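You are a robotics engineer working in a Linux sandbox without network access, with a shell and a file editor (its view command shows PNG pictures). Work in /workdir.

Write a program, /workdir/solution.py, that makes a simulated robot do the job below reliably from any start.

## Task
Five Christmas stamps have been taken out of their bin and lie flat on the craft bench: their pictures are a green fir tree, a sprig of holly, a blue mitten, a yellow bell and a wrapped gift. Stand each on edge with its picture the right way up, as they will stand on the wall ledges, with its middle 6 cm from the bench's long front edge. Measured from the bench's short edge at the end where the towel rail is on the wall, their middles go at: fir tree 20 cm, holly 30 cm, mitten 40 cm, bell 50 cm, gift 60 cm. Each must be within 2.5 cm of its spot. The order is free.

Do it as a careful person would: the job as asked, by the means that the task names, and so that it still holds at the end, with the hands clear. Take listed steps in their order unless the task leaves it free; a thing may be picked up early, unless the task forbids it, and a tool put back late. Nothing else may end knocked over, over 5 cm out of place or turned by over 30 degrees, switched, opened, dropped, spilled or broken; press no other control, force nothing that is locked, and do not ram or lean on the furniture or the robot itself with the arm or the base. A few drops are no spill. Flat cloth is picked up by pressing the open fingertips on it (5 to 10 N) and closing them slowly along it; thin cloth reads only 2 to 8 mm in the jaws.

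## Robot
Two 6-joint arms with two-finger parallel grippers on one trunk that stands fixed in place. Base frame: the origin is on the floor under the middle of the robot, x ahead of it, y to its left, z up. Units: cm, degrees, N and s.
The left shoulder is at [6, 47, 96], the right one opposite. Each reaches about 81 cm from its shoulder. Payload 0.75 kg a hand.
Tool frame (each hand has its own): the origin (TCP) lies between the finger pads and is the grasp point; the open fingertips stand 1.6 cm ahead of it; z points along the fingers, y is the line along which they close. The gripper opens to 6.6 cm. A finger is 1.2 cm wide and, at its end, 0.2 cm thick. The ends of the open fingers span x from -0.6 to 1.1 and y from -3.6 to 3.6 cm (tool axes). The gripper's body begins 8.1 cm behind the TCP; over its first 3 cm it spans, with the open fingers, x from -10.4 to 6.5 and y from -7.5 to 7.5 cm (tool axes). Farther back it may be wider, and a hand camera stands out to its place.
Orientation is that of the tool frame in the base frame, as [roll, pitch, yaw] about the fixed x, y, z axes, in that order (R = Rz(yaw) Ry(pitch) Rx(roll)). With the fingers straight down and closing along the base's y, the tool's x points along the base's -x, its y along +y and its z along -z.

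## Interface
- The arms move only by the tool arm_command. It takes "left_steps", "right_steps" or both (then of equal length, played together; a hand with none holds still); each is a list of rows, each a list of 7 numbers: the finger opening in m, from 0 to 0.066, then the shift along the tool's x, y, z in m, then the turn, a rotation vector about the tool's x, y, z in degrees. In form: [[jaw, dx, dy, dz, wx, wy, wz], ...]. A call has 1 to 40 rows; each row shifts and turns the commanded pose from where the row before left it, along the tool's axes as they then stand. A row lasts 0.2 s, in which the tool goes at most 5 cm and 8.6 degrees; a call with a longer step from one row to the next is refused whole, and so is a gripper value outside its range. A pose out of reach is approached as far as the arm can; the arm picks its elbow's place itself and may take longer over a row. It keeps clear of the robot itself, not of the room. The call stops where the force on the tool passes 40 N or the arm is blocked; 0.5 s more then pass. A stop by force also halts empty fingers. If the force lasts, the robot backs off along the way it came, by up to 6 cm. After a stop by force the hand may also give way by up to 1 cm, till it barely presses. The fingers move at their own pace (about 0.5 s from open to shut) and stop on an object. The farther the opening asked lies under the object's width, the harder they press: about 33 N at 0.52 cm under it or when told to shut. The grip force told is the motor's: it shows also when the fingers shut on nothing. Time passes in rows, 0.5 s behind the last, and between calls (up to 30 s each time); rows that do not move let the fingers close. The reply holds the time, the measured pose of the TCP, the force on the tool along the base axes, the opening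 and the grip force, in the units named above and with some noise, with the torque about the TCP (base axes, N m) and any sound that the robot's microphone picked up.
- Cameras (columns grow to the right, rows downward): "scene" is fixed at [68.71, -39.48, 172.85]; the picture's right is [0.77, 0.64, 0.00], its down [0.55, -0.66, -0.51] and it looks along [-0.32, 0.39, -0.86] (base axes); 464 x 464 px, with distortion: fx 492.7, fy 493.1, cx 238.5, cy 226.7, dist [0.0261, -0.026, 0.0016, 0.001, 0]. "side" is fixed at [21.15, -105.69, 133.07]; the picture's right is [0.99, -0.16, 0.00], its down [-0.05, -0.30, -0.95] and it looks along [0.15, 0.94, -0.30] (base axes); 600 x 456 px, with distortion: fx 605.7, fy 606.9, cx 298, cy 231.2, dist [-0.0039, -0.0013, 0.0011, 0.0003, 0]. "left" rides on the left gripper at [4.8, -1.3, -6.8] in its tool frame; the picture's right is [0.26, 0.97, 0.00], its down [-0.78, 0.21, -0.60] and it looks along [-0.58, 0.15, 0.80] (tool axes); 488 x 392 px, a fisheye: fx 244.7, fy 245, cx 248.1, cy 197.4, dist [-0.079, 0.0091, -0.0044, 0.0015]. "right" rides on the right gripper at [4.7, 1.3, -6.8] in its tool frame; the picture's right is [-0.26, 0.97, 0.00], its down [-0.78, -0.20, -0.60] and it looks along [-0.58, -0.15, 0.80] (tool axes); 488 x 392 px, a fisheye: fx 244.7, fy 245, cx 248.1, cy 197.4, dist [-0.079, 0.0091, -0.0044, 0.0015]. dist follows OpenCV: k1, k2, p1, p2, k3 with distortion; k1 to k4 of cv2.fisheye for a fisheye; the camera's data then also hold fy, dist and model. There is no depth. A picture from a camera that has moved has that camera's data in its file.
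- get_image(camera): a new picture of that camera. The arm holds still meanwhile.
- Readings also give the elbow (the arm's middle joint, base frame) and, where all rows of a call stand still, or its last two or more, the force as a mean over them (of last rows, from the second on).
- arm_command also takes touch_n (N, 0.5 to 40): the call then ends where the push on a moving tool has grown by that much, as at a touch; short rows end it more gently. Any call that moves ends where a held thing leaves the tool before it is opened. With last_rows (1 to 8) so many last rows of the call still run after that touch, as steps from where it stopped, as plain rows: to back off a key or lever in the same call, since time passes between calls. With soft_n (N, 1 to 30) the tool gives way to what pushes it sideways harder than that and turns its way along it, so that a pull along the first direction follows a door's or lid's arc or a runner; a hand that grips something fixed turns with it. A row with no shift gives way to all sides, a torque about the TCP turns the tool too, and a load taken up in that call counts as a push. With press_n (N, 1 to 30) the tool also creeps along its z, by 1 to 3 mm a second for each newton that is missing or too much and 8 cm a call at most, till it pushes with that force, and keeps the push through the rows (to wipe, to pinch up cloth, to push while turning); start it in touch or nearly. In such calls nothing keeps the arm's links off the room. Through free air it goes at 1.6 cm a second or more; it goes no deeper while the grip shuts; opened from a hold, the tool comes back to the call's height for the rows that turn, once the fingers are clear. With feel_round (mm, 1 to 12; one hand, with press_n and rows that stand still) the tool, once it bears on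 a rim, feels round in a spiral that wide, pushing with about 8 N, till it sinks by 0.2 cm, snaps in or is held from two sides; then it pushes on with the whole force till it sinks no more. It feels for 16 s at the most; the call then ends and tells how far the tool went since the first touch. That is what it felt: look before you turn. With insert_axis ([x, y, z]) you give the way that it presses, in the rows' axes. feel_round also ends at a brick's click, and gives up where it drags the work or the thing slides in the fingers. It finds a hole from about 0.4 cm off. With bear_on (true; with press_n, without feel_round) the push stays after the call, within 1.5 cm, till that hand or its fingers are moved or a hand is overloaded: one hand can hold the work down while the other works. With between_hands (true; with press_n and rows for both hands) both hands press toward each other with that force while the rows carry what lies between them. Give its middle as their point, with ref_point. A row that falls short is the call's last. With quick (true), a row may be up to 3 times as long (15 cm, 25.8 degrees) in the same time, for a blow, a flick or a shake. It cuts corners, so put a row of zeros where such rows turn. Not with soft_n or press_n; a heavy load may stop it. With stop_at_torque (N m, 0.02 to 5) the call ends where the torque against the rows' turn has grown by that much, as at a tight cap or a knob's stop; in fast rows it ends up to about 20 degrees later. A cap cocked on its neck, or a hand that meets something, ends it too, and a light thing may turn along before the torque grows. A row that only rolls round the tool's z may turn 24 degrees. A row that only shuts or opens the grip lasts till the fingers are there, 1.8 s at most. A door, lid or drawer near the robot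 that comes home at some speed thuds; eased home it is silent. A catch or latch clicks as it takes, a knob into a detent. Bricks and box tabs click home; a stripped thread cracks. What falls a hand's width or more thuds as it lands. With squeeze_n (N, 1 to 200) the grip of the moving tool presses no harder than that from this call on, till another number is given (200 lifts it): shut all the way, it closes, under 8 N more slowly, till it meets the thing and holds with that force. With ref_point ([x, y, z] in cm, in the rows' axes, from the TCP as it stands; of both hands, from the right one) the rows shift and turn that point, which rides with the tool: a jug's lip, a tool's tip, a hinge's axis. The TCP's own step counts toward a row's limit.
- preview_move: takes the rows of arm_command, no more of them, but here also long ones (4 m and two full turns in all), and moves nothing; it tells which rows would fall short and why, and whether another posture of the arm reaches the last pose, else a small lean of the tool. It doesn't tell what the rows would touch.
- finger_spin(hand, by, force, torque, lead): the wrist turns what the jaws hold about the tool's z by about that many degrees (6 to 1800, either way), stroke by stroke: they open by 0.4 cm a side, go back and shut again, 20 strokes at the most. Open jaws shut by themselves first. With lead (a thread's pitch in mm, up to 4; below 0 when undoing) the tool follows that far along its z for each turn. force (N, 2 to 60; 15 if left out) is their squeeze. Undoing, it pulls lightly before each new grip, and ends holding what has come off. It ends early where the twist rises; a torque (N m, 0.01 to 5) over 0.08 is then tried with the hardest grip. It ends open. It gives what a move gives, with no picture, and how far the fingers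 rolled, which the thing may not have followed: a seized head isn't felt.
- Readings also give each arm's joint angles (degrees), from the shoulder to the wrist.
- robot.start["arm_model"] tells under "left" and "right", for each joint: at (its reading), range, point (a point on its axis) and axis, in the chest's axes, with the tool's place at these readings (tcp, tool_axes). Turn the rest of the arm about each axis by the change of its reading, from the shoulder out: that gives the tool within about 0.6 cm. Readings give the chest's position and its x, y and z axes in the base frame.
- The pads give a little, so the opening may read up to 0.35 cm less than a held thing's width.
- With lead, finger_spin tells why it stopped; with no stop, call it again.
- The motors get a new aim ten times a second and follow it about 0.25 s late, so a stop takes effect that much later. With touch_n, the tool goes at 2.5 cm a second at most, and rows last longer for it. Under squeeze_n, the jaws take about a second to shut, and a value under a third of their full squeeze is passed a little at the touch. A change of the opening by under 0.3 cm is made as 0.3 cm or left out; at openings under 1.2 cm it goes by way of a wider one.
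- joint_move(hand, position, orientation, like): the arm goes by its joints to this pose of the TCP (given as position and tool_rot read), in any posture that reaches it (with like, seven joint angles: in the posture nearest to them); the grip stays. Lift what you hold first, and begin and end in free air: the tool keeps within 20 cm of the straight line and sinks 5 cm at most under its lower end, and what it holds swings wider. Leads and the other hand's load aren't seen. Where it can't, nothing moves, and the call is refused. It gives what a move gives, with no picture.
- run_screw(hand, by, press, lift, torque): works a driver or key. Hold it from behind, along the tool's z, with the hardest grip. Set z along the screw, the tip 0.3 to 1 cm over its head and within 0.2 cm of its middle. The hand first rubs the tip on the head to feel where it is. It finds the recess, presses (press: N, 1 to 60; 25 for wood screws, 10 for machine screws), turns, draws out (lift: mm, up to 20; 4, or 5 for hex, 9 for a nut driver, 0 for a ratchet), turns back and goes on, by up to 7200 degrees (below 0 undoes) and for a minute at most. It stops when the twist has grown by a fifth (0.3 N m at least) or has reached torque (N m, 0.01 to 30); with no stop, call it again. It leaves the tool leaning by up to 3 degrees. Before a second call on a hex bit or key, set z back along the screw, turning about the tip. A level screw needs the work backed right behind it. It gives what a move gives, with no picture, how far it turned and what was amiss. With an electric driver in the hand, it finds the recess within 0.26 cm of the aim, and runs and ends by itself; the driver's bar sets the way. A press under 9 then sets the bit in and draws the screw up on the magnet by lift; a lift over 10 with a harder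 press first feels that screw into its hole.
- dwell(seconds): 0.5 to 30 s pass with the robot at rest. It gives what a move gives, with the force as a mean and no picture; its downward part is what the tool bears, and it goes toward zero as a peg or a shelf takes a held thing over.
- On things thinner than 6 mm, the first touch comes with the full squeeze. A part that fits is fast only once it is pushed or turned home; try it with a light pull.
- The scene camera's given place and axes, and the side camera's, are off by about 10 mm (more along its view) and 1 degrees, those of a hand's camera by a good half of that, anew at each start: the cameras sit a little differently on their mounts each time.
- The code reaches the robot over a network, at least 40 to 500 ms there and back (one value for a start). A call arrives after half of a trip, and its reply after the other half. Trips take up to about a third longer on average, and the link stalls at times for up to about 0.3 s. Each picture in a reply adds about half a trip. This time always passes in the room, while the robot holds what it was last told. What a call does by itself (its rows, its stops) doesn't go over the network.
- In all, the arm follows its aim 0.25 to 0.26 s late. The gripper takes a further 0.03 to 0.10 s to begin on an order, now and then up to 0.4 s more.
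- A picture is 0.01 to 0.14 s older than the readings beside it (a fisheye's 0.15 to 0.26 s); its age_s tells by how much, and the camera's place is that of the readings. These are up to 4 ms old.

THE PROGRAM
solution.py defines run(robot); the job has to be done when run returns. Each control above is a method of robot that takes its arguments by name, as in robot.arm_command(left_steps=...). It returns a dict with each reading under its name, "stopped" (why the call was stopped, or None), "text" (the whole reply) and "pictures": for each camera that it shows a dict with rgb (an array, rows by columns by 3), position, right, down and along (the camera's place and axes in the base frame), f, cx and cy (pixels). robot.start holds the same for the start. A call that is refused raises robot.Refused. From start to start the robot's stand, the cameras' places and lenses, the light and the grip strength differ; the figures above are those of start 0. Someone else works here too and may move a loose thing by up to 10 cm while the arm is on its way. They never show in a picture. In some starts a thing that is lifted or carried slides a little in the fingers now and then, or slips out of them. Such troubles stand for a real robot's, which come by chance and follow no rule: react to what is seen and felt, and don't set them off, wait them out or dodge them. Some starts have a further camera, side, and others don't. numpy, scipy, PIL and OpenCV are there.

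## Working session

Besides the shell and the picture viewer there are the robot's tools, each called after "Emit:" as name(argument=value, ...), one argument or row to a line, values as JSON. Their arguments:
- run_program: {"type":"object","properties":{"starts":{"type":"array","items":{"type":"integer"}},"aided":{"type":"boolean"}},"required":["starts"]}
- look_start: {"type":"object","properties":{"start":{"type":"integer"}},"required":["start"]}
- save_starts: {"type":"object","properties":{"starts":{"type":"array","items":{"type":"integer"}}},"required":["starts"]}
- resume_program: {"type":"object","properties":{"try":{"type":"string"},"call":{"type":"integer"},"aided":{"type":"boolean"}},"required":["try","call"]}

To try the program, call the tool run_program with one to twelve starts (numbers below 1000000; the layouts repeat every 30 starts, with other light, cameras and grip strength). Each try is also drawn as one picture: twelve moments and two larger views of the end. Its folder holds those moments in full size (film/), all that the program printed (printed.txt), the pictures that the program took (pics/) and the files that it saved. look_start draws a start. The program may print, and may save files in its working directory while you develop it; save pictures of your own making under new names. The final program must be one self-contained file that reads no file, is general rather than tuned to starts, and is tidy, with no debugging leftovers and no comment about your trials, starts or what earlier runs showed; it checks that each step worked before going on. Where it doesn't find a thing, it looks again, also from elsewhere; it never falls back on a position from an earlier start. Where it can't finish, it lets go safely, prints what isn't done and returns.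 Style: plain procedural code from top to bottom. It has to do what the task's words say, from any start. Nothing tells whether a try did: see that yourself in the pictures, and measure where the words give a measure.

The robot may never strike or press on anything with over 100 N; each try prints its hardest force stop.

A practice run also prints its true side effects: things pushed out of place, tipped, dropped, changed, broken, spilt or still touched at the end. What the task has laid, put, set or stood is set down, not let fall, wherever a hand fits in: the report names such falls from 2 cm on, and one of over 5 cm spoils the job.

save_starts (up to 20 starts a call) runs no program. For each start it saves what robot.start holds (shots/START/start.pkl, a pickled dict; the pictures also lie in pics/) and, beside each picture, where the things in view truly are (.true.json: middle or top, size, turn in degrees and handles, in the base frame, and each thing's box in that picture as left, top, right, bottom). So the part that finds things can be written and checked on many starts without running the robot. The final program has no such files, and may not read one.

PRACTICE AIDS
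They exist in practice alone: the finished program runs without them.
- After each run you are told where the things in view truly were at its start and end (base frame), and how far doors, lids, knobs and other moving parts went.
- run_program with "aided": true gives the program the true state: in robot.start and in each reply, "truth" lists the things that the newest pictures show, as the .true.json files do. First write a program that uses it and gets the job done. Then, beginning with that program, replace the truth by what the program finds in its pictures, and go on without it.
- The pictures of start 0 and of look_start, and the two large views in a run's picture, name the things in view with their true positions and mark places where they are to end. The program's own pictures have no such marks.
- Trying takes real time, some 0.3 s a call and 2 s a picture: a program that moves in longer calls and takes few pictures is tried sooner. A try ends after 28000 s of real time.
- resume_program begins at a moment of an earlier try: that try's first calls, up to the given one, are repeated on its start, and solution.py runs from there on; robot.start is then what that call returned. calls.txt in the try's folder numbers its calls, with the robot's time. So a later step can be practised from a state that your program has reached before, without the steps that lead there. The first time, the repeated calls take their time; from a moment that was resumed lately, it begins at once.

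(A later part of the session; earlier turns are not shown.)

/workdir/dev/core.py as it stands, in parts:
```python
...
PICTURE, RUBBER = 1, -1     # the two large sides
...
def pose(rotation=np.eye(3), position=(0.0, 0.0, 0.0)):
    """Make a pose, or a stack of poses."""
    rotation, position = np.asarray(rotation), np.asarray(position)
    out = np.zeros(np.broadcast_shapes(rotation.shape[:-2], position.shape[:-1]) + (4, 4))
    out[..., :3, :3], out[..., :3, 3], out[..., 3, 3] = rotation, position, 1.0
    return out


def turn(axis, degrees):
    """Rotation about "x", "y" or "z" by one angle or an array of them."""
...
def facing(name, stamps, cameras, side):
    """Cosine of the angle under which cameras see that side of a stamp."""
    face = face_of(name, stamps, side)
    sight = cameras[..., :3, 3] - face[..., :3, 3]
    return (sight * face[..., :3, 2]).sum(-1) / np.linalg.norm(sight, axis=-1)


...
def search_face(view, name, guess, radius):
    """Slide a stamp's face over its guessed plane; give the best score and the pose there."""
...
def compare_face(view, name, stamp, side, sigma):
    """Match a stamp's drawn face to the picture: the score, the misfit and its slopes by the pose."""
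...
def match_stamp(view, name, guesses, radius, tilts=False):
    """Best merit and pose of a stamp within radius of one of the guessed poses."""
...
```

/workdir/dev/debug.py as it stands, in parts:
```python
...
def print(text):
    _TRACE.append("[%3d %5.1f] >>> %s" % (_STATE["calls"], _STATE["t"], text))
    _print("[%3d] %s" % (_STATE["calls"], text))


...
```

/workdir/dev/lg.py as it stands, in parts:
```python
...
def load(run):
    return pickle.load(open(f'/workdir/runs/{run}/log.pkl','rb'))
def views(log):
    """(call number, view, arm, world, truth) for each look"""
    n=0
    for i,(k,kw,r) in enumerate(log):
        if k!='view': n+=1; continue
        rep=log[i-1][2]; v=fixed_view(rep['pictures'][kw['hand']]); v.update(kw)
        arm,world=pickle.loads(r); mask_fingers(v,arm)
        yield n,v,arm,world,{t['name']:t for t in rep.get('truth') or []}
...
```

```bash
cd /workdir; cat dev/p2_vision.py
```

```text
# ------------------------------------------------------------------------------------ pictures

def project(view, points):
    """Pixels of points given in the camera's frame."""
    x, y, z = np.moveaxis(points, -1, 0)
    d = view["dist"]
    if view["model"] == "fisheye":
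        radius = np.hypot(x, y) + 1e-9
        angle = np.minimum(np.arctan2(radius, z), 1.6)
        scale = angle * np.polyval([d[3], d[2], d[1], d[0], 1], angle ** 2) / radius
        u, v = x * scale, y * scale
    else:
        a, b = (np.clip(c / np.maximum(z, 1e-3), -1, 1) for c in (x, y))
        r2 = a * a + b * b
        scale = np.polyval([d[4], d[1], d[0], 1], r2)
        u = a * scale + 2 * d[2] * a * b + d[3] * (r2 + 2 * a * a)
        v = b * scale + 2 * d[3] * a * b + d[2] * (r2 + 2 * b * b)
    return np.stack([view["f"] * u + view["cx"], view["fy"] * v + view["cy"]], -1)


def pixel_rays(view):
    """Direction of every pixel in the camera's frame."""
    rows, columns = np.indices(view["rgb"].shape[:2], float)
    matrix = np.array([[view["f"], 0, view["cx"]], [0, view["fy"], view["cy"]], [0, 0, 1]])
    undistort = cv2.fisheye.undistortPoints if view["model"] == "fisheye" else cv2.undistortPoints
    flat = undistort(np.dstack([columns, rows]).reshape(-1, 1, 2), matrix, np.array(view["dist"], float))
    return np.dstack([flat.reshape(*rows.shape, 2), np.ones_like(rows)])


def fixed_view(picture):
    """A picture with its camera's pose, its pixels' rays and a mask of its usable pixels."""
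    view = dict(picture, pose=reported_camera(picture), usable=np.ones(picture["rgb"].shape[:2], np.uint8))
    view["rays"] = pixel_rays(view)
    return view


def mask_fingers(view, arm):
    """Leave the fingers and the dark rim of the fisheye out of a hand's view."""
    rows, columns = np.indices(view["rgb"].shape[:2])
    usable = (np.hypot(columns - view["cx"], rows - view["cy"]) < 0.96 * view["f"]).astype(np.uint8)
    for finger in np.split(finger_points(arm["width"]), 2):
        pixels = project(view, apply(inverse(arm["mount"]), finger))
        cv2.fillConvexPoly(usable, cv2.convexHull(np.round(pixels).astype(np.int32)), 0)
    view["usable"] = cv2.erode(usable, np.ones((7, 7), np.uint8))


def look(robot, arm):
    """Take a picture with a hand's camera, placed by the arm's calibration."""
    view = fixed_view(robot.get_image(camera=arm["hand"])["pictures"][arm["hand"]])
    arm["joints"] = backward(arm, view["pose"] @ inverse(arm["given_mount"]))
    view.update(hand=arm["hand"], joints=arm["joints"], pose=tool_now(arm) @ arm["mount"])
    mask_fingers(view, arm)
    return view


def unwarp(view, plane, reach, cell):
    """The picture laid onto a plane within reach (x, y) of its origin, and where that is usable."""
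    x, y = (np.arange(-int(r / cell), int(r / cell) + 1) * cell for r in reach)
    grid = np.dstack([*np.meshgrid(x, -y), np.zeros((len(y), len(x)))])
    pixels = project(view, apply(inverse(view["pose"]) @ plane, grid)).astype(np.float32)
    return (cv2.remap(view["rgb"], pixels, None, cv2.INTER_LINEAR, borderMode=cv2.BORDER_REPLICATE),
            cv2.remap(view["usable"], pixels, None, cv2.INTER_NEAREST), grid)


def blur(image, sigma):
    return cv2.GaussianBlur(image.astype(np.float32), (0, 0), sigma)


def log_colour(image, sigma):
    """Smoothed logarithm of the colours, in which light and colour cast are mere offsets."""
    return np.log(blur(image, sigma) + 12)


# ------------------------------------------------------------------------------------ finding stamps

def shapes_of(name):
    """A stamp's drawing as (kind, colour, points in cm) with the mirror images filled in."""
    shapes = []
    for kind, colour, text in DRAWINGS[name]:
        points = np.array([pair.split(",") for pair in text.split()], float) / 10
        mirrored = points[::-1] * (-1, 1)
        parts = {"half": [np.vstack([points, mirrored])], "pair": [points, mirrored]}.get(kind, [points])
        shapes += [(kind, colour, part) for part in parts]
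    return shapes


@functools.cache
def drawn_face(name, side):
    """A stamp's picture side or its rubber side, which bears the mirrored outlines, as an image."""
    fine = 3
    scale = fine / TEXEL
    columns, rows = (round(size / TEXEL) for size in SIZES[name][:2])
    shapes, ground, ink, pen = shapes_of(name), COLOURS["wood"], COLOURS["ink"], 0.075
    if side == RUBBER:
        (left, bottom), (right, top) = RUBBER_PADS[name]
        pad = ("plain", "rubber", np.array([(left, top), (right, top), (right, bottom), (left, bottom)]))
        shapes = [pad] + [(kind, "relief" if colour == "ink" else "rubber", points * (-1, 1))
                          for kind, colour, points in shapes]
        ground, ink, pen = COLOURS["bare wood"], COLOURS["relief"], 0.17
    image = np.full((rows * fine, columns * fine, 3), ground, np.uint8)
    bold, thin = round(pen * scale), round(0.55 * pen * scale)
    for kind, colour, points in shapes:
        pixels = np.round(points * (scale, -scale) + (np.array(image.shape[1::-1]) - 1) / 2).astype(np.int32)
        if kind == "line":
            cv2.polylines(image, [pixels], False, ink, thin)
        elif kind == "dots":
            for centre in pixels.tolist():
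                cv2.circle(image, centre, round(0.13 * scale), COLOURS[colour], -1)
        elif kind == "discs":
            for centre in pixels.tolist():
                cv2.circle(image, centre, round(0.3 * scale), COLOURS[colour], -1)
                cv2.circle(image, centre, round(0.3 * scale), ink, bold)
        else:
            cv2.fillPoly(image, [pixels], COLOURS[colour])
            if kind != "plain":
                cv2.polylines(image, [pixels], True, ink, thin if kind == "fine" else bold)
    return cv2.resize(image, (columns, rows), interpolation=cv2.INTER_AREA)


def face_of(name, stamps, side):
    """Frame in the middle of a stamp's picture side or rubber side, z out of it."""
    return stamps @ pose(np.diag([side, 1, side]), (0, 0, side * SIZES[name][2] / 2))


def facing(name, stamps, cameras, side):
    """Cosine of the angle under which cameras see that side of a stamp."""
    face = face_of(name, stamps, side)
    sight = cameras[..., :3, 3] - face[..., :3, 3]
    return (sight * face[..., :3, 2]).sum(-1) / np.linalg.norm(sight, axis=-1)


def side_seen(view, stamp):
    return PICTURE if (view["pose"][:3, 3] - stamp[:3, 3]) @ stamp[:3, 2] > 0 else RUBBER


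def is_legible(view, name, stamp, pixels_per_cm):
    """Whether the side of a stamp that is turned to the camera shows in enough detail."""
    cosine = facing(name, stamp, view["pose"], side_seen(view, stamp))
    distance = np.linalg.norm(stamp[:3, 3] - view["pose"][:3, 3])
    return cosine > 0.2 and cosine * view["f"] / distance > pixels_per_cm


def contrast(image):
    """Brightness and two colour differences, each against its surroundings."""
    red, green, blue = np.moveaxis(log_colour(image, 0.8), -1, 0)
    channels = np.dstack([0.2 * (red + green + blue), red - green, green - blue])
    return channels - blur(channels, 6)


@functools.cache
def search_pattern(name, side):
    small = cv2.resize(drawn_face(name, side), None, fx=TEXEL / SEARCH_CELL, fy=TEXEL / SEARCH_CELL,
                       interpolation=cv2.INTER_AREA)
    return contrast(small)[2:-2, 2:-2].copy()


def search_face(view, name, guess, radius):
    """Slide a stamp's face over its guessed plane; give the best score and the pose there."""
    side = side_seen(view, guess)
    face = face_of(name, guess, side)
    slack = np.where(np.abs(guess[2, :2]) > 0.9, min(radius, 4.0), radius)
    image, usable, grid = unwarp(view, face, np.array(SIZES[name][:2]) / 2 + slack, SEARCH_CELL)
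    pattern = search_pattern(name, side)
    scores = cv2.matchTemplate(contrast(image), pattern, cv2.TM_CCOEFF_NORMED)
    top, left = (np.array(pattern.shape[:2]) - 1) // 2
    scores *= usable[top:top + scores.shape[0], left:left + scores.shape[1]]
    row, column = np.unravel_index(np.argmax(scores), scores.shape)
    return scores[row, column], guess @ pose(position=grid[row + top, column + left] * (side, 1, 1))


def compare_face(view, name, stamp, side, sigma):
    """Match a stamp's drawn face to the picture: the score, the misfit and its slopes by the pose."""
    half = np.array(SIZES[name][:2]) / 2
    face = inverse(view["pose"]) @ face_of(name, stamp, side)
    rim = project(view, apply(face, np.array(list(itertools.product((-1, 0, 1), (-1, 0, 1), (0,)))) * (*half, 0)))
    left, top = np.maximum(rim.min(0).astype(int) - 4, 0)
    right, bottom = np.minimum(rim.max(0).astype(int) + 5, view["usable"].shape[::-1])
    if min(right - left, bottom - top) < 12:
        return None
    window = np.s_[top:bottom, left:right]
    camera = inverse(face)
    rays = view["rays"][window] @ camera[:3, :3].T
    points = camera[:3, 3] + rays * (camera[2, 3] / np.maximum(-rays[..., 2:], 1e-3))
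    pixel = np.linalg.norm(face[:3, 3]) / view["f"]
    low, high = (0.15 - half, half - 0.15) if side == PICTURE else np.array(RUBBER_PADS[name])
    inside = ((points[..., :2] > low + sigma * pixel) & (points[..., :2] < high - sigma * pixel)).all(-1)
    mask = inside & (view["usable"][window] > 0)
    if mask.sum() < max(60, 0.6 * inside.sum()):
        return None
    texels = ((points[..., :2] * (1, -1) + half) / TEXEL - 0.5).astype(np.float32)
    drawn = cv2.remap(blur(drawn_face(name, side), 0.6 * pixel / TEXEL), texels, None, cv2.INTER_LINEAR,
                      borderMode=cv2.BORDER_REPLICATE)
    drawn = log_colour(drawn, sigma)
    down, across = np.gradient(drawn, axis=(0, 1))
    here = project(view, apply(face, points))
    layers = [log_colour(view["rgb"][window], sigma), drawn]
    for step in np.eye(6) * 0.01:
        flow = (project(view, apply(face @ nudge(step), points)) - here) / 0.01
        layers.append(-across * flow[..., :1] - down * flow[..., 1:])
    layers = np.dstack(layers)
    shade = max(3 * sigma, 0.35 / pixel)
    layers = layers - blur(layers * mask[..., None], shade) / (blur(mask, shade)[..., None] + 1e-4)
    seen, drawn, *slopes = np.moveaxis(layers[mask].reshape(-1, 8, 3), 1, 0)
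    gain = np.clip((seen * drawn).sum(0) / (drawn ** 2).sum(0), 0.5, 1.6)
    score = (seen * drawn).sum() / np.sqrt((seen ** 2).sum() * (drawn ** 2).sum() + 1e-9)
    return score, (seen / gain - drawn).ravel(), np.reshape(slopes, (6, -1))


def fit_face(view, name, stamp, tilts):
    """Refine a stamp's pose on the side that the view shows; give the match's merit and the pose.

    The merit is positive for a good match. Unless it tilts, the stamp only turns about the vertical.
    """
    side = side_seen(view, stamp)
    to_face = face_of(name, np.eye(4), side)
    spins = np.ones(3, bool) if tilts else np.abs(stamp[2, :3]) > 0.7
    for sigma in (2.5, 2.5, 1.6, 1.6, 1.0, 1.0, 1.0, 1.0):
        match = compare_face(view, name, stamp, side, sigma)
        if match is None:
            return -1.0, stamp
        score, misfit, slopes = match
        damping = np.r_[np.ones(3), np.where(spins, 0.05, 1e9)] * (0.2 if sigma > 2 else 0.003)
        step = np.linalg.solve(slopes @ slopes.T + np.diag(damping), slopes @ misfit)
        stamp = stamp @ to_face @ nudge(step) @ inverse(to_face)
    return (score - GOOD_MATCH[side]) / (1 - GOOD_MATCH[side]), stamp


def at_height(view, name, stamp, height):
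    """Slide a stamp along the line of sight to its picture until its middle is at that height."""
    sight = face_of(name, stamp, side_seen(view, stamp))[:3, 3] - view["pose"][:3, 3]
    return pose(position=sight * (height - stamp[2, 3]) / min(sight[2], -1.0)) @ stamp


def match_stamp(view, name, guesses, radius, tilts=False):
    """Best merit and pose of a stamp within radius of one of the guessed poses."""
    hits = [(*search_face(view, name, guess, radius), guess[2, 3])
            for guess in guesses if is_legible(view, name, guess, 1.5)]
    hits.sort(key=lambda hit: -hit[0])
    fits = [fit_face(view, name, stamp if tilts else at_height(view, name, stamp, height), tilts)
            for score, stamp, height in hits[:6] if score > max(0.4, hits[0][0] - 0.2)]
    return max(fits, key=lambda fit: fit[0], default=(-1.0, None))


def find_stamp(view, name, guesses, radius, tilts=False):
    """The pose of a stamp within radius of one of the guessed poses, or None if it is not seen."""
    merit, stamp = match_stamp(view, name, guesses, radius, tilts)
    return stamp if merit > 0 else None


def find_again(view, name, stamp, radius=3.0):
    """Find a stamp that rests about where and how it was last known to."""
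    guesses = pose(turn("z", np.array([0, -12, 12])) @ stamp[:3, :3], stamp[:3, 3])
    return find_stamp(view, name, guesses, radius)


def find_flat(view, name, around, level, radius):
    """Find a stamp that lies picture up, however it is turned."""
    rotations = rest_rotations(np.arange(0, 360, 15))[0]
    return find_stamp(view, name, resting(name, rotations, around, level), radius)


def find_anyhow(view, world, name, around, radius):
    """Find a stamp on the bench near a place, whichever face it rests on; None if it is not seen."""
    best_merit, best = 0.0, None
    for rotations in rest_rotations(np.arange(0, 360, 15)):
        guesses = resting(name, rotations, around, world["level"])
        if abs(rotations[0, 2, 2]) < 0.5:
            depths = np.linspace(-radius, radius, int(radius / 2.5) * 2 + 1)
            guesses = np.vstack([guesses @ pose(position=(0, 0, depth)) for depth in depths])
        merit, stamp = match_stamp(view, name, guesses, radius)
        if merit > best_merit and is_legible(view, name, stamp, 3.0):
            best_merit, best = merit, at_height(view, name, stamp, guesses[0, 2, 3])
    return best


# ------------------------------------------------------------------------------------ calibration

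def calibrate_mount(arm, views):
    """Find where the camera truly sits on the hand, from the outline of the open fingers."""
    brightest = np.max([blur(view["rgb"].mean(-1), 0.7) for view in views], 0)
    rows, columns = np.array(brightest.shape) // 4
    dark = (brightest < np.percentile(brightest[rows:-rows, columns:-columns], (12, 65)).mean()).astype(np.uint8)
    outside = cv2.distanceTransform(1 - dark, cv2.DIST_L2, 5) - cv2.distanceTransform(dark, cv2.DIST_L2, 5)
    outside = blur(outside + dark - 0.5, 1.0).astype(float)
    outline = both_sides(np.vstack([along_edges([edge], 0.2)[1:-1] for edge in FINGER_OUTLINE]))
    spread = np.array([0.4, 0.4, 0.8, 0.1, 0.1, 0.4])

    def misfit(six):
        pixels = project(views[0], apply(inverse(arm["given_mount"] @ nudge(six)), outline))
        return np.r_[map_coordinates(outside, pixels.T[::-1], order=1, mode="nearest"), six / spread]

    starts = np.vstack([np.zeros(6), np.diag(spread)[:3] * 1.5, np.diag(spread)[:3] * -1.5])
    best = min((least_squares(misfit, start, loss="soft_l1", x_scale=spread) for start in starts),
               key=lambda fit: fit.cost)
    arm["mount"] = arm["given_mount"] @ nudge(best.x)
    return np.median(np.abs(best.fun[:-6])) < 1.0


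def calibrate_arms(arms, world, sightings):
    """Fit the arms' errors, the bench's height and the flat stamps' places to all sightings."""
    names = sorted({name for _, name, _ in sightings})
    marks = np.array(list(itertools.product((-1.3, 1.3), (-1.5, 1.5), (1.2,))))
    spread = np.tile([1.0, 1.0, 1.0, 2.5, 2.5, 2.5, 0.7, 0.7, 0.7, 2.5, 2.5, 2.5], 2)
    pixels = [project(view, apply(seen, marks)) for view, _, seen in sightings]

    def unpack(x):
        arms["left"]["errors"], arms["right"]["errors"], world["level"] = x[:12], x[12:24], x[24]
        for name, place in zip(names, x[25:].reshape(-1, 3)):
            world["stamps"][name] = resting(name, turn("z", place[2]), place, x[24])
        for view in {id(view): view for view, _, _ in sightings}.values():
            view["pose"] = tool_at(arms[view["hand"]], view["joints"]) @ arms[view["hand"]]["mount"]

    def misfit(x):
        unpack(x)
        errors = [project(view, apply(inverse(view["pose"]) @ world["stamps"][name], marks)) - target
                  for (view, name, _), target in zip(sightings, pixels)]
        return np.r_[np.ravel(errors), x[:24] / spread]

    places = [(*stamp[:2, 3], np.degrees(np.arctan2(stamp[1, 0], stamp[0, 0])))
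              for stamp in (world["stamps"][name] for name in names)]
    x = np.r_[arms["left"]["errors"], arms["right"]["errors"], world["level"], np.ravel(places)]
    for loss in ("soft_l1", "cauchy"):
        x = least_squares(misfit, x, loss=loss, f_scale=1.5, max_nfev=30).x
    errors = np.abs(misfit(x)[:-24]).reshape(len(sightings), -1).max(1)
    return [sighting for sighting, error in zip(sightings, errors) if error < 4]


def edge_points(view, frame, reach):
    """Scan the bench along a frame's x axis; give where each scan line first meets an edge."""
    cell, span = 0.15, 3
    image, usable, grid = unwarp(view, frame, reach, cell)
    colour = cv2.blur(log_colour(image, 1.0), (1, 5))
    step = np.linalg.norm(colour[:, 2 * span:] - colour[:, :-2 * span], axis=-1)
    step *= cv2.erode(usable, np.ones((9, 15), np.uint8))[:, span:-span]
    points = []
    for row in range(0, len(step), 4):
        strong = np.flatnonzero(step[row] > 0.3)
        if len(strong):
            column = strong[0] + np.argmax(step[row, strong[0]:strong[0] + 3 * span])
            points.append(grid[row, column + span])
    return apply(frame, np.reshape(points, (-1, 3)))[:, :2]


def fit_edge(points, headings):
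    """The line through most of the points, its normal among the headings: heading, offset, support."""
    best = (0.0, 0.0, np.zeros(len(points), bool))
    for heading in headings:
        offsets = points @ turn("z", heading)[:2, 0]
        for offset in offsets[::5]:
            near = np.abs(offsets - offset) < 0.35
            if near.sum() > best[2].sum():
                best = (heading, offsets[near].mean(), near)
    heading, offset, near = best
    if len(headings) > 1 and near.sum() > 2:
        local = points[near] @ turn("z", heading)[:2, :2]
        slope, offset = np.polyfit(local[:, 1], local[:, 0], 1)
        heading, offset = heading - np.degrees(np.arctan(slope)), offset / np.hypot(1, slope)
    return heading, offset, near.sum()


def find_bench(views, world):
    """The bench's frame from its front and left edges in the hands' views, or None."""
    places = np.array([stamp[:3, 3] for stamp in world["stamps"].values()])
    x, y = np.median(places[:, :2], 0)
    outward = pose(turn("z", 180), (x - 22, y, world["level"]))
    points = np.vstack([edge_points(view, outward, (14, 36)) for view in views])
    heading, front, support = fit_edge(points, np.arange(-25, 25.1, 0.5))
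    if support < 60:
        return None
    axes = pose(turn("z", heading), (0, 0, world["level"]))
    leftmost = apply(inverse(axes), places)[:, 1].max()
    leftward = axes @ pose(turn("z", 90), (front + 9, leftmost + 25, 0))
    points = np.vstack([edge_points(view, leftward, (20, 7.5)) for view in views])
    _, end, support = fit_edge(points, [heading + 90])
    return axes @ pose(position=(front, end, 0)) if support >= 20 else None
```

```bash
cd /workdir; cat dev/p3_motion.py; cat dev/debug.py; cat dev/lg.py; ls runs/011_start15 runs/011_start15/pics | head -60
```

```text
# ------------------------------------------------------------------------------------ keeping clear

def headroom(world, points, others, margin, keep_out=KEEP_OUT):
    """Least height of each set of points over the bench and over what is within margin under them."""
    local = apply(inverse(world["bench"]), points)
    floor = np.zeros(local.shape[:-1])
    for depth, height in keep_out:
        floor[local[..., 0] > depth] = height
    for name in others:
        stamp = world["stamps"][name]
        level_axes = np.abs(stamp[2, :3]) < 0.7
        beside = np.abs(apply(inverse(stamp), points)) - np.array(SIZES[name]) / 2
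        over = (beside[..., level_axes] < margin).all(-1)
        floor[over] = np.maximum(floor[over], 2 * half_height(name, stamp))
    return (local[..., 2] - floor).min(-1)


def placed_points(poses, points):
    return points @ np.swapaxes(poses[..., :3, :3], -1, -2) + poses[..., None, :3, 3]


def other_stamps(world, name):
    return [other for other in world["stamps"] if other != name]


def grip_room(world, name, tools):
    """Headroom of the open fingers and of the hand's body at tool poses that grip a stamp."""
    others = other_stamps(world, name)
    return (headroom(world, placed_points(tools, finger_points(OPEN)), others, 0.5, ()),
            headroom(world, placed_points(tools, along_edges(BODY_EDGES, 3.0)), others, 1.0))


# ------------------------------------------------------------------------------------ moving

def send(robot, arm, rows):
    """Play rows on one arm and keep its readings; give the reason if the robot stopped them."""
    for first in range(0, len(rows), 40):
        try:
            reply = robot.arm_command(**{arm["hand"] + "_steps": rows[first:first + 40]})
        except robot.Refused as refusal:
            reply = dict(robot.dwell(seconds=0.5), stopped=f"refused ({refusal})")
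        arm["joints"] = backward(arm, reported_tool(reply, arm["hand"]))
        arm["width"] = reply[arm["hand"] + "_gripper_width"]
        if reply["stopped"]:
            print(f"The {arm['hand']} arm stopped: {reply['stopped']}")
            arm["aim"] = arm["joints"] + np.clip(0, LAG_DOWN, LAG_UP)
            return reply["stopped"]
    return None


def drive(robot, arm, poses, pressing=False):
    """Lead the tool through poses, aiming each joint ahead by what its friction holds it back."""
    at, lag = arm["joints"], arm["aim"] - arm["joints"]
    aims = [arm["aim"]]
    for target in joints_for(arm, poses):
        moves = np.abs(target - at) > 0.04
        new_lag = np.where(moves, np.where(target > at, LAG_UP, LAG_DOWN), lag)
        if np.abs(new_lag - lag).max() > 0.5:
            aims.append(at + new_lag)
        at, lag = np.where(moves, target, at), new_lag
        aims.append(at + lag)
    commanded = forward(arm, np.array(aims))
    rows = []
    for start, end in zip(commanded, commanded[1:]):
        distance, angle = gap(start, end)
        for goal in between(start, end, int(max(distance / 4.5, angle / 8)) + 1):
            step, start = inverse(start) @ goal, goal
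            spin = Rotation.from_matrix(step[:3, :3]).as_rotvec(degrees=True)
            rows.append([arm["jaw"] / 100, *(step[:3, 3] / 100).tolist(), *spin.tolist()])
    arm["aim"] = aims[-1]
    stopped = send(robot, arm, rows + [[arm["jaw"] / 100, 0, 0, 0, 0, 0, 0]])
    if not pressing:
        arm["aim"] = arm["joints"] + np.clip(arm["aim"] - arm["joints"], LAG_DOWN, LAG_UP)
    return stopped is None


def straight(start, goal, pace):
    """Poses on the straight way to a goal, at most pace cm apart."""
    distance, angle = gap(start, goal)
    return between(start, goal, int(max(distance / pace, angle / 3)) + 1)


def slide(robot, arm, goal, pace=0.6, pressing=False):
    """Move the tool slowly and straight to a pose close by."""
    return drive(robot, arm, straight(tool_now(arm), goal, pace), pressing)


def travel(robot, arm, world, goal, name=None, held=None):
    """Bring the tool to a pose, as low as the bench and the things on it allow.

    If it holds the named stamp, held is that stamp's pose in the tool's frame.
    """
    points = np.vstack([finger_points(arm["width"]), along_edges(BODY_EDGES, 3.0)])
    if held is not None:
        points = np.vstack([points, apply(held, stamp_points(name))])
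    others = other_stamps(world, name if held is not None else None)
    for pace in (2.5, 1.2, 0.8):
        start, end = arm["joints"], joints_for(arm, goal)
        count = int(max(gap(tool_now(arm), goal)[0], 0.6 * np.abs(end - start).max()) / pace * 1.4) + 2
        share = (1 - np.cos(np.linspace(0, np.pi, count + 1)[:, None])) / 2
        poses = tool_at(arm, start + share * (end - start))
        lift = np.maximum(1.0 - headroom(world, placed_points(poses, points), others, 1.5), 0)
        lifted = raised(poses, maximum_filter1d(lift, 7))
        path = [straight(poses[0], lifted[0], pace / 2), lifted, straight(lifted[-1], goal, pace / 3)]
        if drive(robot, arm, np.vstack(path)):
            return True
        if held is not None:
            break
    return False


def set_jaw(robot, arm, opening):
    arm["jaw"] = opening
    send(robot, arm, [[opening / 100, 0, 0, 0, 0, 0, 0]] * 3)


def hand_pose(place, lean=0.0, yaw=0.0):
    """Tool pose with the fingers down, leaning outward from the robot by lean."""
    return pose(turn("z", yaw) @ turn("y", -lean) @ FINGERS_DOWN, place)


def within_reach(arm, tool):
    """A tool pose, drawn level toward the shoulder until the arm takes it with ease."""
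    wrist = wrist_offset(arm, tool)
    room = np.sqrt(max((MAX_REACH - 3) ** 2 - wrist[2] ** 2, 1.0))
    surplus = max(1 - room / np.linalg.norm(wrist[:2]), 0)
    return pose(position=-surplus * wrist * (1, 1, 0)) @ tool


def park(robot, arm, world):
    """Raise a hand and bring it in front of its own shoulder, out of the other's way."""
    place = (arm["shoulder"][0] + 22, arm["shoulder"][1], world["level"] + 24)
    if gap(tool_now(arm), hand_pose(place))[0] > 5:
        travel(robot, arm, world, hand_pose(place))


def work_with(robot, arms, world, hand):
    """Clear the bench's middle for one hand and give its arm."""
    park(robot, arms["left" if hand == "right" else "right"], world)
    return arms[hand]


# ------------------------------------------------------------------------------------ planning

@functools.cache
def grips_for(name):
    """Tool poses in a stamp's frame that pinch two opposite faces at the middle of the block."""
    closings = {0: (turn("z", 90), turn("z", -90)), 1: (np.eye(3), turn("z", 180)),
                2: (turn("x", 90), turn("x", -90))}
    rotations = np.vstack([base @ turn("y", np.arange(0, 360, 5)) for axis, bases in closings.items()
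                           for base in bases if SIZES[name][axis] < OPEN - 0.5])
    return pose(rotations, (0, 0, 0.1) - 0.25 * rotations[:, :, 2] - rotations @ PADS)


def grip_costs(arm, world, name, stamps, grips):
    """Cost of each grip on a stamp resting in each of the poses; infinite where it does not work."""
    down = -stamps[:, 2, :3] @ grips[:, :3, 2].T
    sideways = np.abs(stamps[:, 2, :3] @ grips[:, :3, 1].T)
    costs = np.full(down.shape, np.inf)
    i, j = np.nonzero((down > np.cos(np.radians(68))) & (sideways < 0.3))
    cost = strain(arm, stamps[i] @ grips[j])
    i, j, cost = (array[np.isfinite(cost)] for array in (i, j, cost))
    tools = stamps[i] @ grips[j]
    fingers, body = grip_room(world, name, tools)
    hidden = facing(name, stamps[i], raised(tools, 2.5) @ arm["mount"], PICTURE) < 0.4
    cost += 0.5 * np.maximum(2 - body, 0) + 0.5 * (1 - tools[:, 1, 1]) + 1.5 * hidden
    for failed in world["failed grips"]:
        cost += 3.0 * (np.abs(tools - failed).max(-1)[:, :3].max(-1) < 0.8)
    costs[i, j] = np.where((fingers > 0.3) & (body > 0.6), cost, np.inf)
    return costs


def is_free(world, name, stamps, margin=0.8):
    """Whether a stamp in these poses keeps that margin from the other stamps."""
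    points = placed_points(stamps, stamp_points(name))
    return headroom(world, points, other_stamps(world, name), margin, ()) > -1.5


def stopovers(world, name, faces):
    """Free poses on the bench's front strip in which a stamp may be put down in between."""
    rotations = world["bench"][:3, :3] @ rest_rotations(np.arange(0, 360, 30))[faces].reshape(-1, 3, 3)
    places = apply(world["bench"], np.array(list(itertools.product((7.5, 11.5), range(-8, -84, -5), (0,)))))
    stamps = resting(name, rotations[:, None], places, world["level"]).reshape(-1, 4, 4)
    return stamps[is_free(world, name, stamps)]


def nearest_rest(arm, world, name, grip, wanted):
    """The pose most like the wanted one in which the hand can put down a stamp held in this grip."""
    stamps = np.vstack([[wanted], stopovers(world, name, list(range(6)))])
    costs = grip_costs(arm, world, name, stamps, grip[None])[:, 0] + np.abs(stamps - wanted).sum((1, 2))
    if np.isfinite(costs.min()):
        return stamps[np.argmin(costs)]
    held = tool_now(arm) @ inverse(grip)
    return resting(name, squared_up(held[:3, :3]), held[:3, 3], world["level"])


def plan(arms, world, name):
    """First move of the cheapest way to a stamp's goal as (hand, grip, where to put it), or None."""
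    start, goal = world["stamps"][name], goal_pose(world, name)
    if not is_free(world, name, goal):
        return None
    own_face = int(np.argmax(rest_rotations(np.zeros(1))[:, 0, 2] @ start[2, :3]))
    grips, hands, move_cost = grips_for(name), list(arms), 4.0
    for faces in ([], [own_face], list(range(6))):
        stamps = np.vstack([[start, goal], stopovers(world, name, faces)])
        costs = np.hstack([grip_costs(arms[hand], world, name, stamps, grips) for hand in hands])
        detour = 0.02 * sum(np.linalg.norm(stamps[:, :3, 3] - end[:3, 3], axis=1) for end in (start, goal))
        to_go = np.full(len(stamps), np.inf)
        for _ in range(4):
            to_go[:2] = np.inf, 0.0
            putting = costs + to_go[:, None]
            taking = costs + putting.min(0)
            to_go = move_cost + detour + taking.min(1)
        if np.isfinite(to_go[0]):
            choice = np.argmin(taking[0])
            return hands[choice // len(grips)], grips[choice % len(grips)], stamps[np.argmin(putting[:, choice])]
    return None


# ======================================================================== development tracing
import pickle as _pickle, time as _time, traceback as _tb
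np.set_printoptions(precision=2, suppress=True, linewidth=200)
_LOG = []
_TRACE = []
_print = print


def print(text):
    _TRACE.append("[%3d %5.1f] >>> %s" % (_STATE["calls"], _STATE["t"], text))
    _print("[%3d] %s" % (_STATE["calls"], text))


_STATE = {"truth": {}, "calls": 0, "t": 0}


class _Proxy:
    def __init__(self, robot):
        self._r = robot
        self.start, self.Refused = robot.start, robot.Refused

    def __getattr__(self, key):
        def call(**kw):
            reply = getattr(self._r, key)(**kw)
            _STATE["calls"] += 1
            _STATE["t"] = reply.get("t", _STATE["t"])
            for h in ("left", "right"):
                if h + "_steps" in kw:
                    _STATE["force"] = np.array(reply[h + "_contact_force"])
            for t in reply.get("truth") or []:
                _STATE["truth"][t["name"]] = t
            _LOG.append((key, kw, dict(reply)))
            return reply
        return call


def _brief(T):
    return None if T is None else "%s up%s" % (T[:3, 3], T[2, :3])


def _wrap(fname, tell):
    inner = globals()[fname]

    def outer(*a, **k):
        t0 = _time.process_time()
        out = inner(*a, **k)
        text = tell(out, *a, **k)
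        if text is not None:
            _TRACE.append("[%3d %5.1f] %s %s (%.1fs)" % (_STATE["calls"], _STATE["t"], fname, text, _time.process_time() - t0))
        return out
    globals()[fname] = outer


def _tell_survey(out, robot, arms, world):
    _STATE["world"], _STATE["arms"] = world, arms
    b = world["bench"]
    return "%s bench %s yaw %.2f\n   %s\n   %s" % (out, b[:3, 3], np.degrees(np.arctan2(b[1, 0], b[0, 0])), {n: T[:2, 3] for n, T in world["stamps"].items()},
        [(h, a["errors"], (inverse(a["given_mount"]) @ a["mount"])[:3, 3]) for h, a in arms.items()])


def _tell_plan(out, arms, world, name):
    if out is None:
        return name + " none"
    B = inverse(world["bench"])
    lean = lambda T: np.degrees(np.arctan2(-(T[2, 0]), -T[2, 2])).round()
    yaw = lambda T: np.degrees(np.arctan2(-T[0, 1], T[1, 1])).round()
    a, b = B @ world["stamps"][name] @ out[1], B @ out[2] @ out[1]
    return "%s %s from %s lean %s yaw %s to %s lean %s yaw %s close%s" % (name, out[0], _brief(B @ world["stamps"][name]), -lean(a), yaw(a), _brief(B @ out[2]), -lean(b), yaw(b), out[1][:3, 1])


def _tell_look(out, robot, arm):
    _LOG.append(("view", {k: v for k, v in out.items() if k in ("pose", "hand", "joints")}, _pickle.dumps((arm, _STATE.get("world")))))


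def _six(T):
    return np.r_[T[:3, 3], Rotation.from_matrix(T[:3, :3]).as_rotvec(degrees=True)]


_wrap("first_look", lambda out, robot: "%s %s" % (out["level"], {n: T[:2, 3] for n, T in out["stamps"].items()}))
_wrap("calibrate_arms", lambda out, arms, world, s: "%d of %d level %.2f" % (len(out), len(s), world["level"]) if len(out) < len(s) else None)
_wrap("survey", _tell_survey)
_wrap("plan", _tell_plan)
_wrap("look", _tell_look)
_wrap("slide", lambda out, robot, arm, goal, *a, **k: "off %s F %s" % ((tool_now(arm) - goal)[:3, 3], _STATE.get("force")))
_wrap("pick", lambda out, robot, arms, world, hand, name, grip: "%s width %.2f" % (out, arms[hand]["width"]))
_wrap("held_pose", lambda out, robot, arm, name, grip, held: "gone" if out is None else "%s%s w %.2f" % (_six(out @ grip), " UNSEEN" if out is held else "", arm["width"]))
_wrap("look_for", lambda out, robot, arms, world, name, around: "%s %s" % (name, _brief(world["stamps"].get(name))))
_wrap("inspect_row", lambda out, robot, arms, world: " ".join("%s %.2f/%.0f" % (n, *gap(T, goal_pose(world, n))) for n, T in world["stamps"].items()))
_wrap("carry", lambda out, robot, arms, world, hand, name, grip, target: "%s rests off %s" % (name, _six(inverse(target) @ world["stamps"][name]) if name in world["stamps"] else None))
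_run = run


def run(robot):
    try:
        _run(_Proxy(robot))
    except Exception:
        print(_tb.format_exc())
    _pickle.dump((dict(robot.start), _LOG), open("log.pkl", "wb"))
    open("trace.txt", "w").write("\n".join(_TRACE) + "\n")
import sys,pickle,types,time; sys.path.insert(0,'/workdir/dev')
from core import *
np.set_printoptions(precision=2,suppress=True,linewidth=220)
def load(run):
    return pickle.load(open(f'/workdir/runs/{run}/log.pkl','rb'))
def views(log):
    """(call number, view, arm, world, truth) for each look"""
    n=0
    for i,(k,kw,r) in enumerate(log):
        if k!='view': n+=1; continue
        rep=log[i-1][2]; v=fixed_view(rep['pictures'][kw['hand']]); v.update(kw)
        arm,world=pickle.loads(r); mask_fingers(v,arm)
        yield n,v,arm,world,{t['name']:t for t in rep.get('truth') or []}
class Replay:
    def __init__(s,start,log):
        s.start=start; s.calls=[c for c in log if c[0]!='view']; s.i=0; s.Refused=RuntimeError
    def __getattr__(s,key):
        def call(**kw):
            while s.calls[s.i][0]!=key:
                if key!='get_image': return s.calls[s.i-1][2] if s.calls[s.i-1][0]==key else s.last
                s.i+=1
            r=s.calls[s.i][2]; s.i+=1
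            if key=='arm_command': s.last=r
            return r
        return call
runs/011_start15:
calls.txt
film
film.png
log.pkl
pics
printed.txt
solution.py
trace.txt

runs/011_start15/pics:
000_left.json
000_left.png
000_right.json
000_right.png
000_scene.json
000_scene.png
000_side.json
000_side.png
004_right.json
004_right.png
007_right.json
007_right.png
009_right.json
009_right.png
012_right.json
012_right.png
014_right.json
014_right.png
017_right.json
017_right.png
023_left.json
023_left.png
025_left.json
025_left.png
028_left.json
028_left.png
031_left.json
031_left.png
034_left.json
034_left.png
037_left.json
037_left.png
043_right.json
043_right.png
045_right.json
045_right.png
056_right.json
056_right.png
059_right.json
059_right.png
061_right.json
061_right.png
066_right.json
066_right.png
070_right.json
070_right.png
075_right.json
075_right.png
078_right.json
```

```bash
cd /workdir; cat > dev/t_15.py <<'E'
from lg import *
import sys
start,log=load('011_start15')
ims=[]
for n,v,arm,world,truth in views(log):
    if 57<=n<=68:
        name='mitten'
        if name not in world['stamps']: 
            print(n,'no mitten'); continue
        st=world['stamps'][name]
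        guesses = pose(turn("z", np.array([0, -12, 12])) @ st[:3, :3], st[:3, 3])
        hits=[search_face(v,name,g,3.0) for g in guesses]
        print(n,[round(float(h[0]),2) for h in hits],match_stamp(v,name,guesses,3.0)[0], facing(name,st,v['pose'],PICTURE), np.linalg.norm(v['pose'][:3,3]-st[:3,3]))
        m=compare_face(v,name,st,PICTURE,1.0); print('  cmp',None if m is None else m[0])
        im=v['rgb'].copy(); im[v['usable']==0]=im[v['usable']==0]//2+60
        ims.append(im)
cv2.imwrite('view/s15.png',np.hstack(ims[:3])[...,::-1])
E
cd dev; python t_15.py; cd ..; ls view | head -3; ls dev/view 2>/dev/null
```

```text
58 [0.84, 0.74, 0.76] 0.09626868937100545 0.8382079429783068 13.830074451101371
  cmp 0.7844763875951147
60 [0.81, 0.73, 0.75] -0.1413182640152062 0.7665393429449494 11.655449336189053
  cmp 0.5649719625872546
63 no mitten
65 [0.84, 0.74, 0.76] 0.09755514528152832 0.84221610080393 13.917999834808777
  cmp 0.774727230923049
67 [0.8, 0.73, 0.75] -0.0907820046218366 0.7605502495904144 11.57514472379056
  cmp 0.5876883159696613
a.png
avg2.png
back.png
```

```bash
cd /workdir/dev; mkdir -p view; python t_15.py >/dev/null; mv view/s15.png ../view/; rmdir view; ls ../view/s15.png
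```

```text
../view/s15.png
```

View /workdir/view/s15.png

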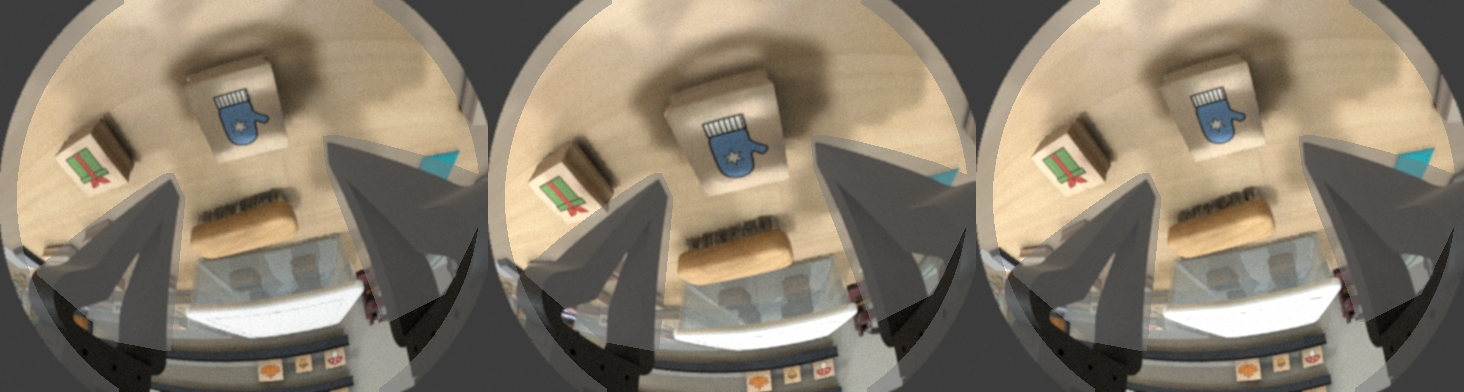

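```bash
cd /workdir; grep -n "look_for\|False\|>>>" runs/011_start{7,8,9,10,11,12,13,14,16}/trace.txt | cut -c1-230; python - <<'E'
import sys; sys.path.insert(0,'dev')
from lg import *
start,log=load('011_start15')
for n,v,arm,world,truth in views(log):
    if n==60:
        for k,t in truth.items(): print(k,t)
E
```

```text
runs/011_start7/trace.txt:53:[113 297.1] look_for mitten [ 35.92 -17.74  87.19] up[ 0. -0.  1.] (4.0s)
runs/011_start7/trace.txt:84:[166 444.3] >>> All five stamps stand on their spots.
runs/011_start8/trace.txt:79:[151 373.5] >>> All five stamps stand on their spots.
runs/011_start9/trace.txt:93:[176 428.4] >>> All five stamps stand on their spots.
runs/011_start10/trace.txt:79:[157 408.5] >>> All five stamps stand on their spots.
runs/011_start11/trace.txt:70:[144 376.6] >>> All five stamps stand on their spots.
runs/011_start12/trace.txt:84:[164 410.6] >>> All five stamps stand on their spots.
runs/011_start13/trace.txt:30:[ 73 206.0] look_for fir [38.46 12.82 87.04] up[-0. -0.  1.] (4.0s)
runs/011_start13/trace.txt:31:[ 73 206.0] pick False width 6.61 (4.3s)
runs/011_start13/trace.txt:72:[147 412.7] >>> All five stamps stand on their spots.
runs/011_start14/trace.txt:83:[157 399.7] >>> All five stamps stand on their spots.
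runs/011_start16/trace.txt:17:[ 48 164.6] look_for bell [41.35 -2.24 87.32] up[0. 0. 1.] (6.7s)
runs/011_start16/trace.txt:18:[ 48 164.6] pick False width 6.60 (7.0s)
runs/011_start16/trace.txt:100:[184 536.5] >>> The left arm stopped: stopped in row 11 (left hand): the held thing left the tool; the commanded pose is now the measured one
runs/011_start16/trace.txt:102:[184 536.5] >>> The holly stamp slipped out of the fingers.
runs/011_start16/trace.txt:103:[188 546.2] look_for holly [47.37 24.55 87.32] up[ 0. -0.  1.] (3.9s)
runs/011_start16/trace.txt:115:[207 603.9] >>> All five stamps stand on their spots.
fir stamp {'name': 'fir stamp', 'centre': [46.5, 10.4, 87.2], 'size': [5.6, 2.4, 7.2], 'yaw': -84.0, 'tilt': 90, 'foot_top_z': [86.0, 88.4]}
craft bench {'name': 'craft bench', 'top': [71.6, -59.4, 86.0], 'size': [204.0, 68.0], 'yaw': -84.0}
holly stamp {'name': 'holly stamp', 'centre': [45.4, 21.4, 87.2], 'size': [5.8, 2.4, 5.4], 'yaw': -84.0, 'tilt': 90, 'foot_top_z': [86.0, 88.4]}
mitten stamp {'name': 'mitten stamp', 'centre': [48.8, -11.4, 87.2], 'size': [4.4, 2.4, 5.4], 'yaw': -84.0, 'tilt': 90, 'foot_top_z': [86.0, 88.4]}
bell stamp {'name': 'bell stamp', 'centre': [34.5, -7.5, 88.5], 'size': [4.8, 2.4, 5.0], 'yaw': -83.0, 'tilt': 0, 'foot_top_z': [86.0, 91.0]}
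gift stamp {'name': 'gift stamp', 'centre': [49.6, -22.4, 87.2], 'size': [4.6, 2.4, 4.8], 'yaw': -84.0, 'tilt': 90, 'foot_top_z': [86.0, 88.4]}
stamp brush {'name': 'stamp brush', 'centre': [59.9, -13.3, 87.7], 'size': [9.5, 3.6, 3.4], 'yaw': -76.0, 'tilt': 0, 'foot_top_z': [86.0, 89.4]}
leaf stamp {'name': 'leaf stamp', 'centre': [61.5, -29.2, 87.2], 'size': [5.6, 5.6, 2.4], 'yaw': -74.0, 'tilt': 180, 'foot_top_z': [86.0, 88.4]}
small card {'name': 'small card', 'centre': [73.8, 7.7, 86.1], 'size': [8.9, 6.4, 0.2], 'yaw': -81.0, 'tilt': 0, 'foot_top_z': [86.0, 86.2]}
button stamp {'name': 'button stamp', 'centre': [74.1, -15.4, 87.6], 'size': [3.6, 2.4, 3.6], 'yaw': 14.0, 'tilt': 90, 'foot_top_z': [86.4, 88.8]}
thanks stamp {'name': 'thanks stamp', 'centre': [74.8, -6.8, 87.6], 'size': [8.4, 2.4, 3.4], 'yaw': 9.0, 'tilt': 90, 'foot_top_z': [86.4, 88.8]}
daisy stamp {'name': 'daisy stamp', 'centre': [72.5, -29.1, 87.2], 'size': [4.4, 2.4, 6.2], 'yaw': -79.0, 'tilt': 90, 'foot_top_z': [86.0, 88.4]}
bin lid {'name': 'bin lid', 'centre': [82.7, -10.5, 93.2], 'size': [31.8, 20.8, 1.2], 'yaw': 6.0, 'tilt': 0, 'foot_top_z': [92.6, 93.8]}
stamp bin {'name': 'stamp bin', 'centre': [82.7, -10.5, 89.7], 'size': [31.0, 20.0, 7.5], 'yaw': 6.0, 'tilt': 0, 'foot_top_z': [86.0, 93.5]}
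greeting stamp {'name': 'greeting stamp', 'centre': [63.9, -43.1, 87.2], 'size': [8.8, 2.4, 3.4], 'yaw': -88.0, 'tilt': 90, 'foot_top_z': [86.0, 88.4]}
```

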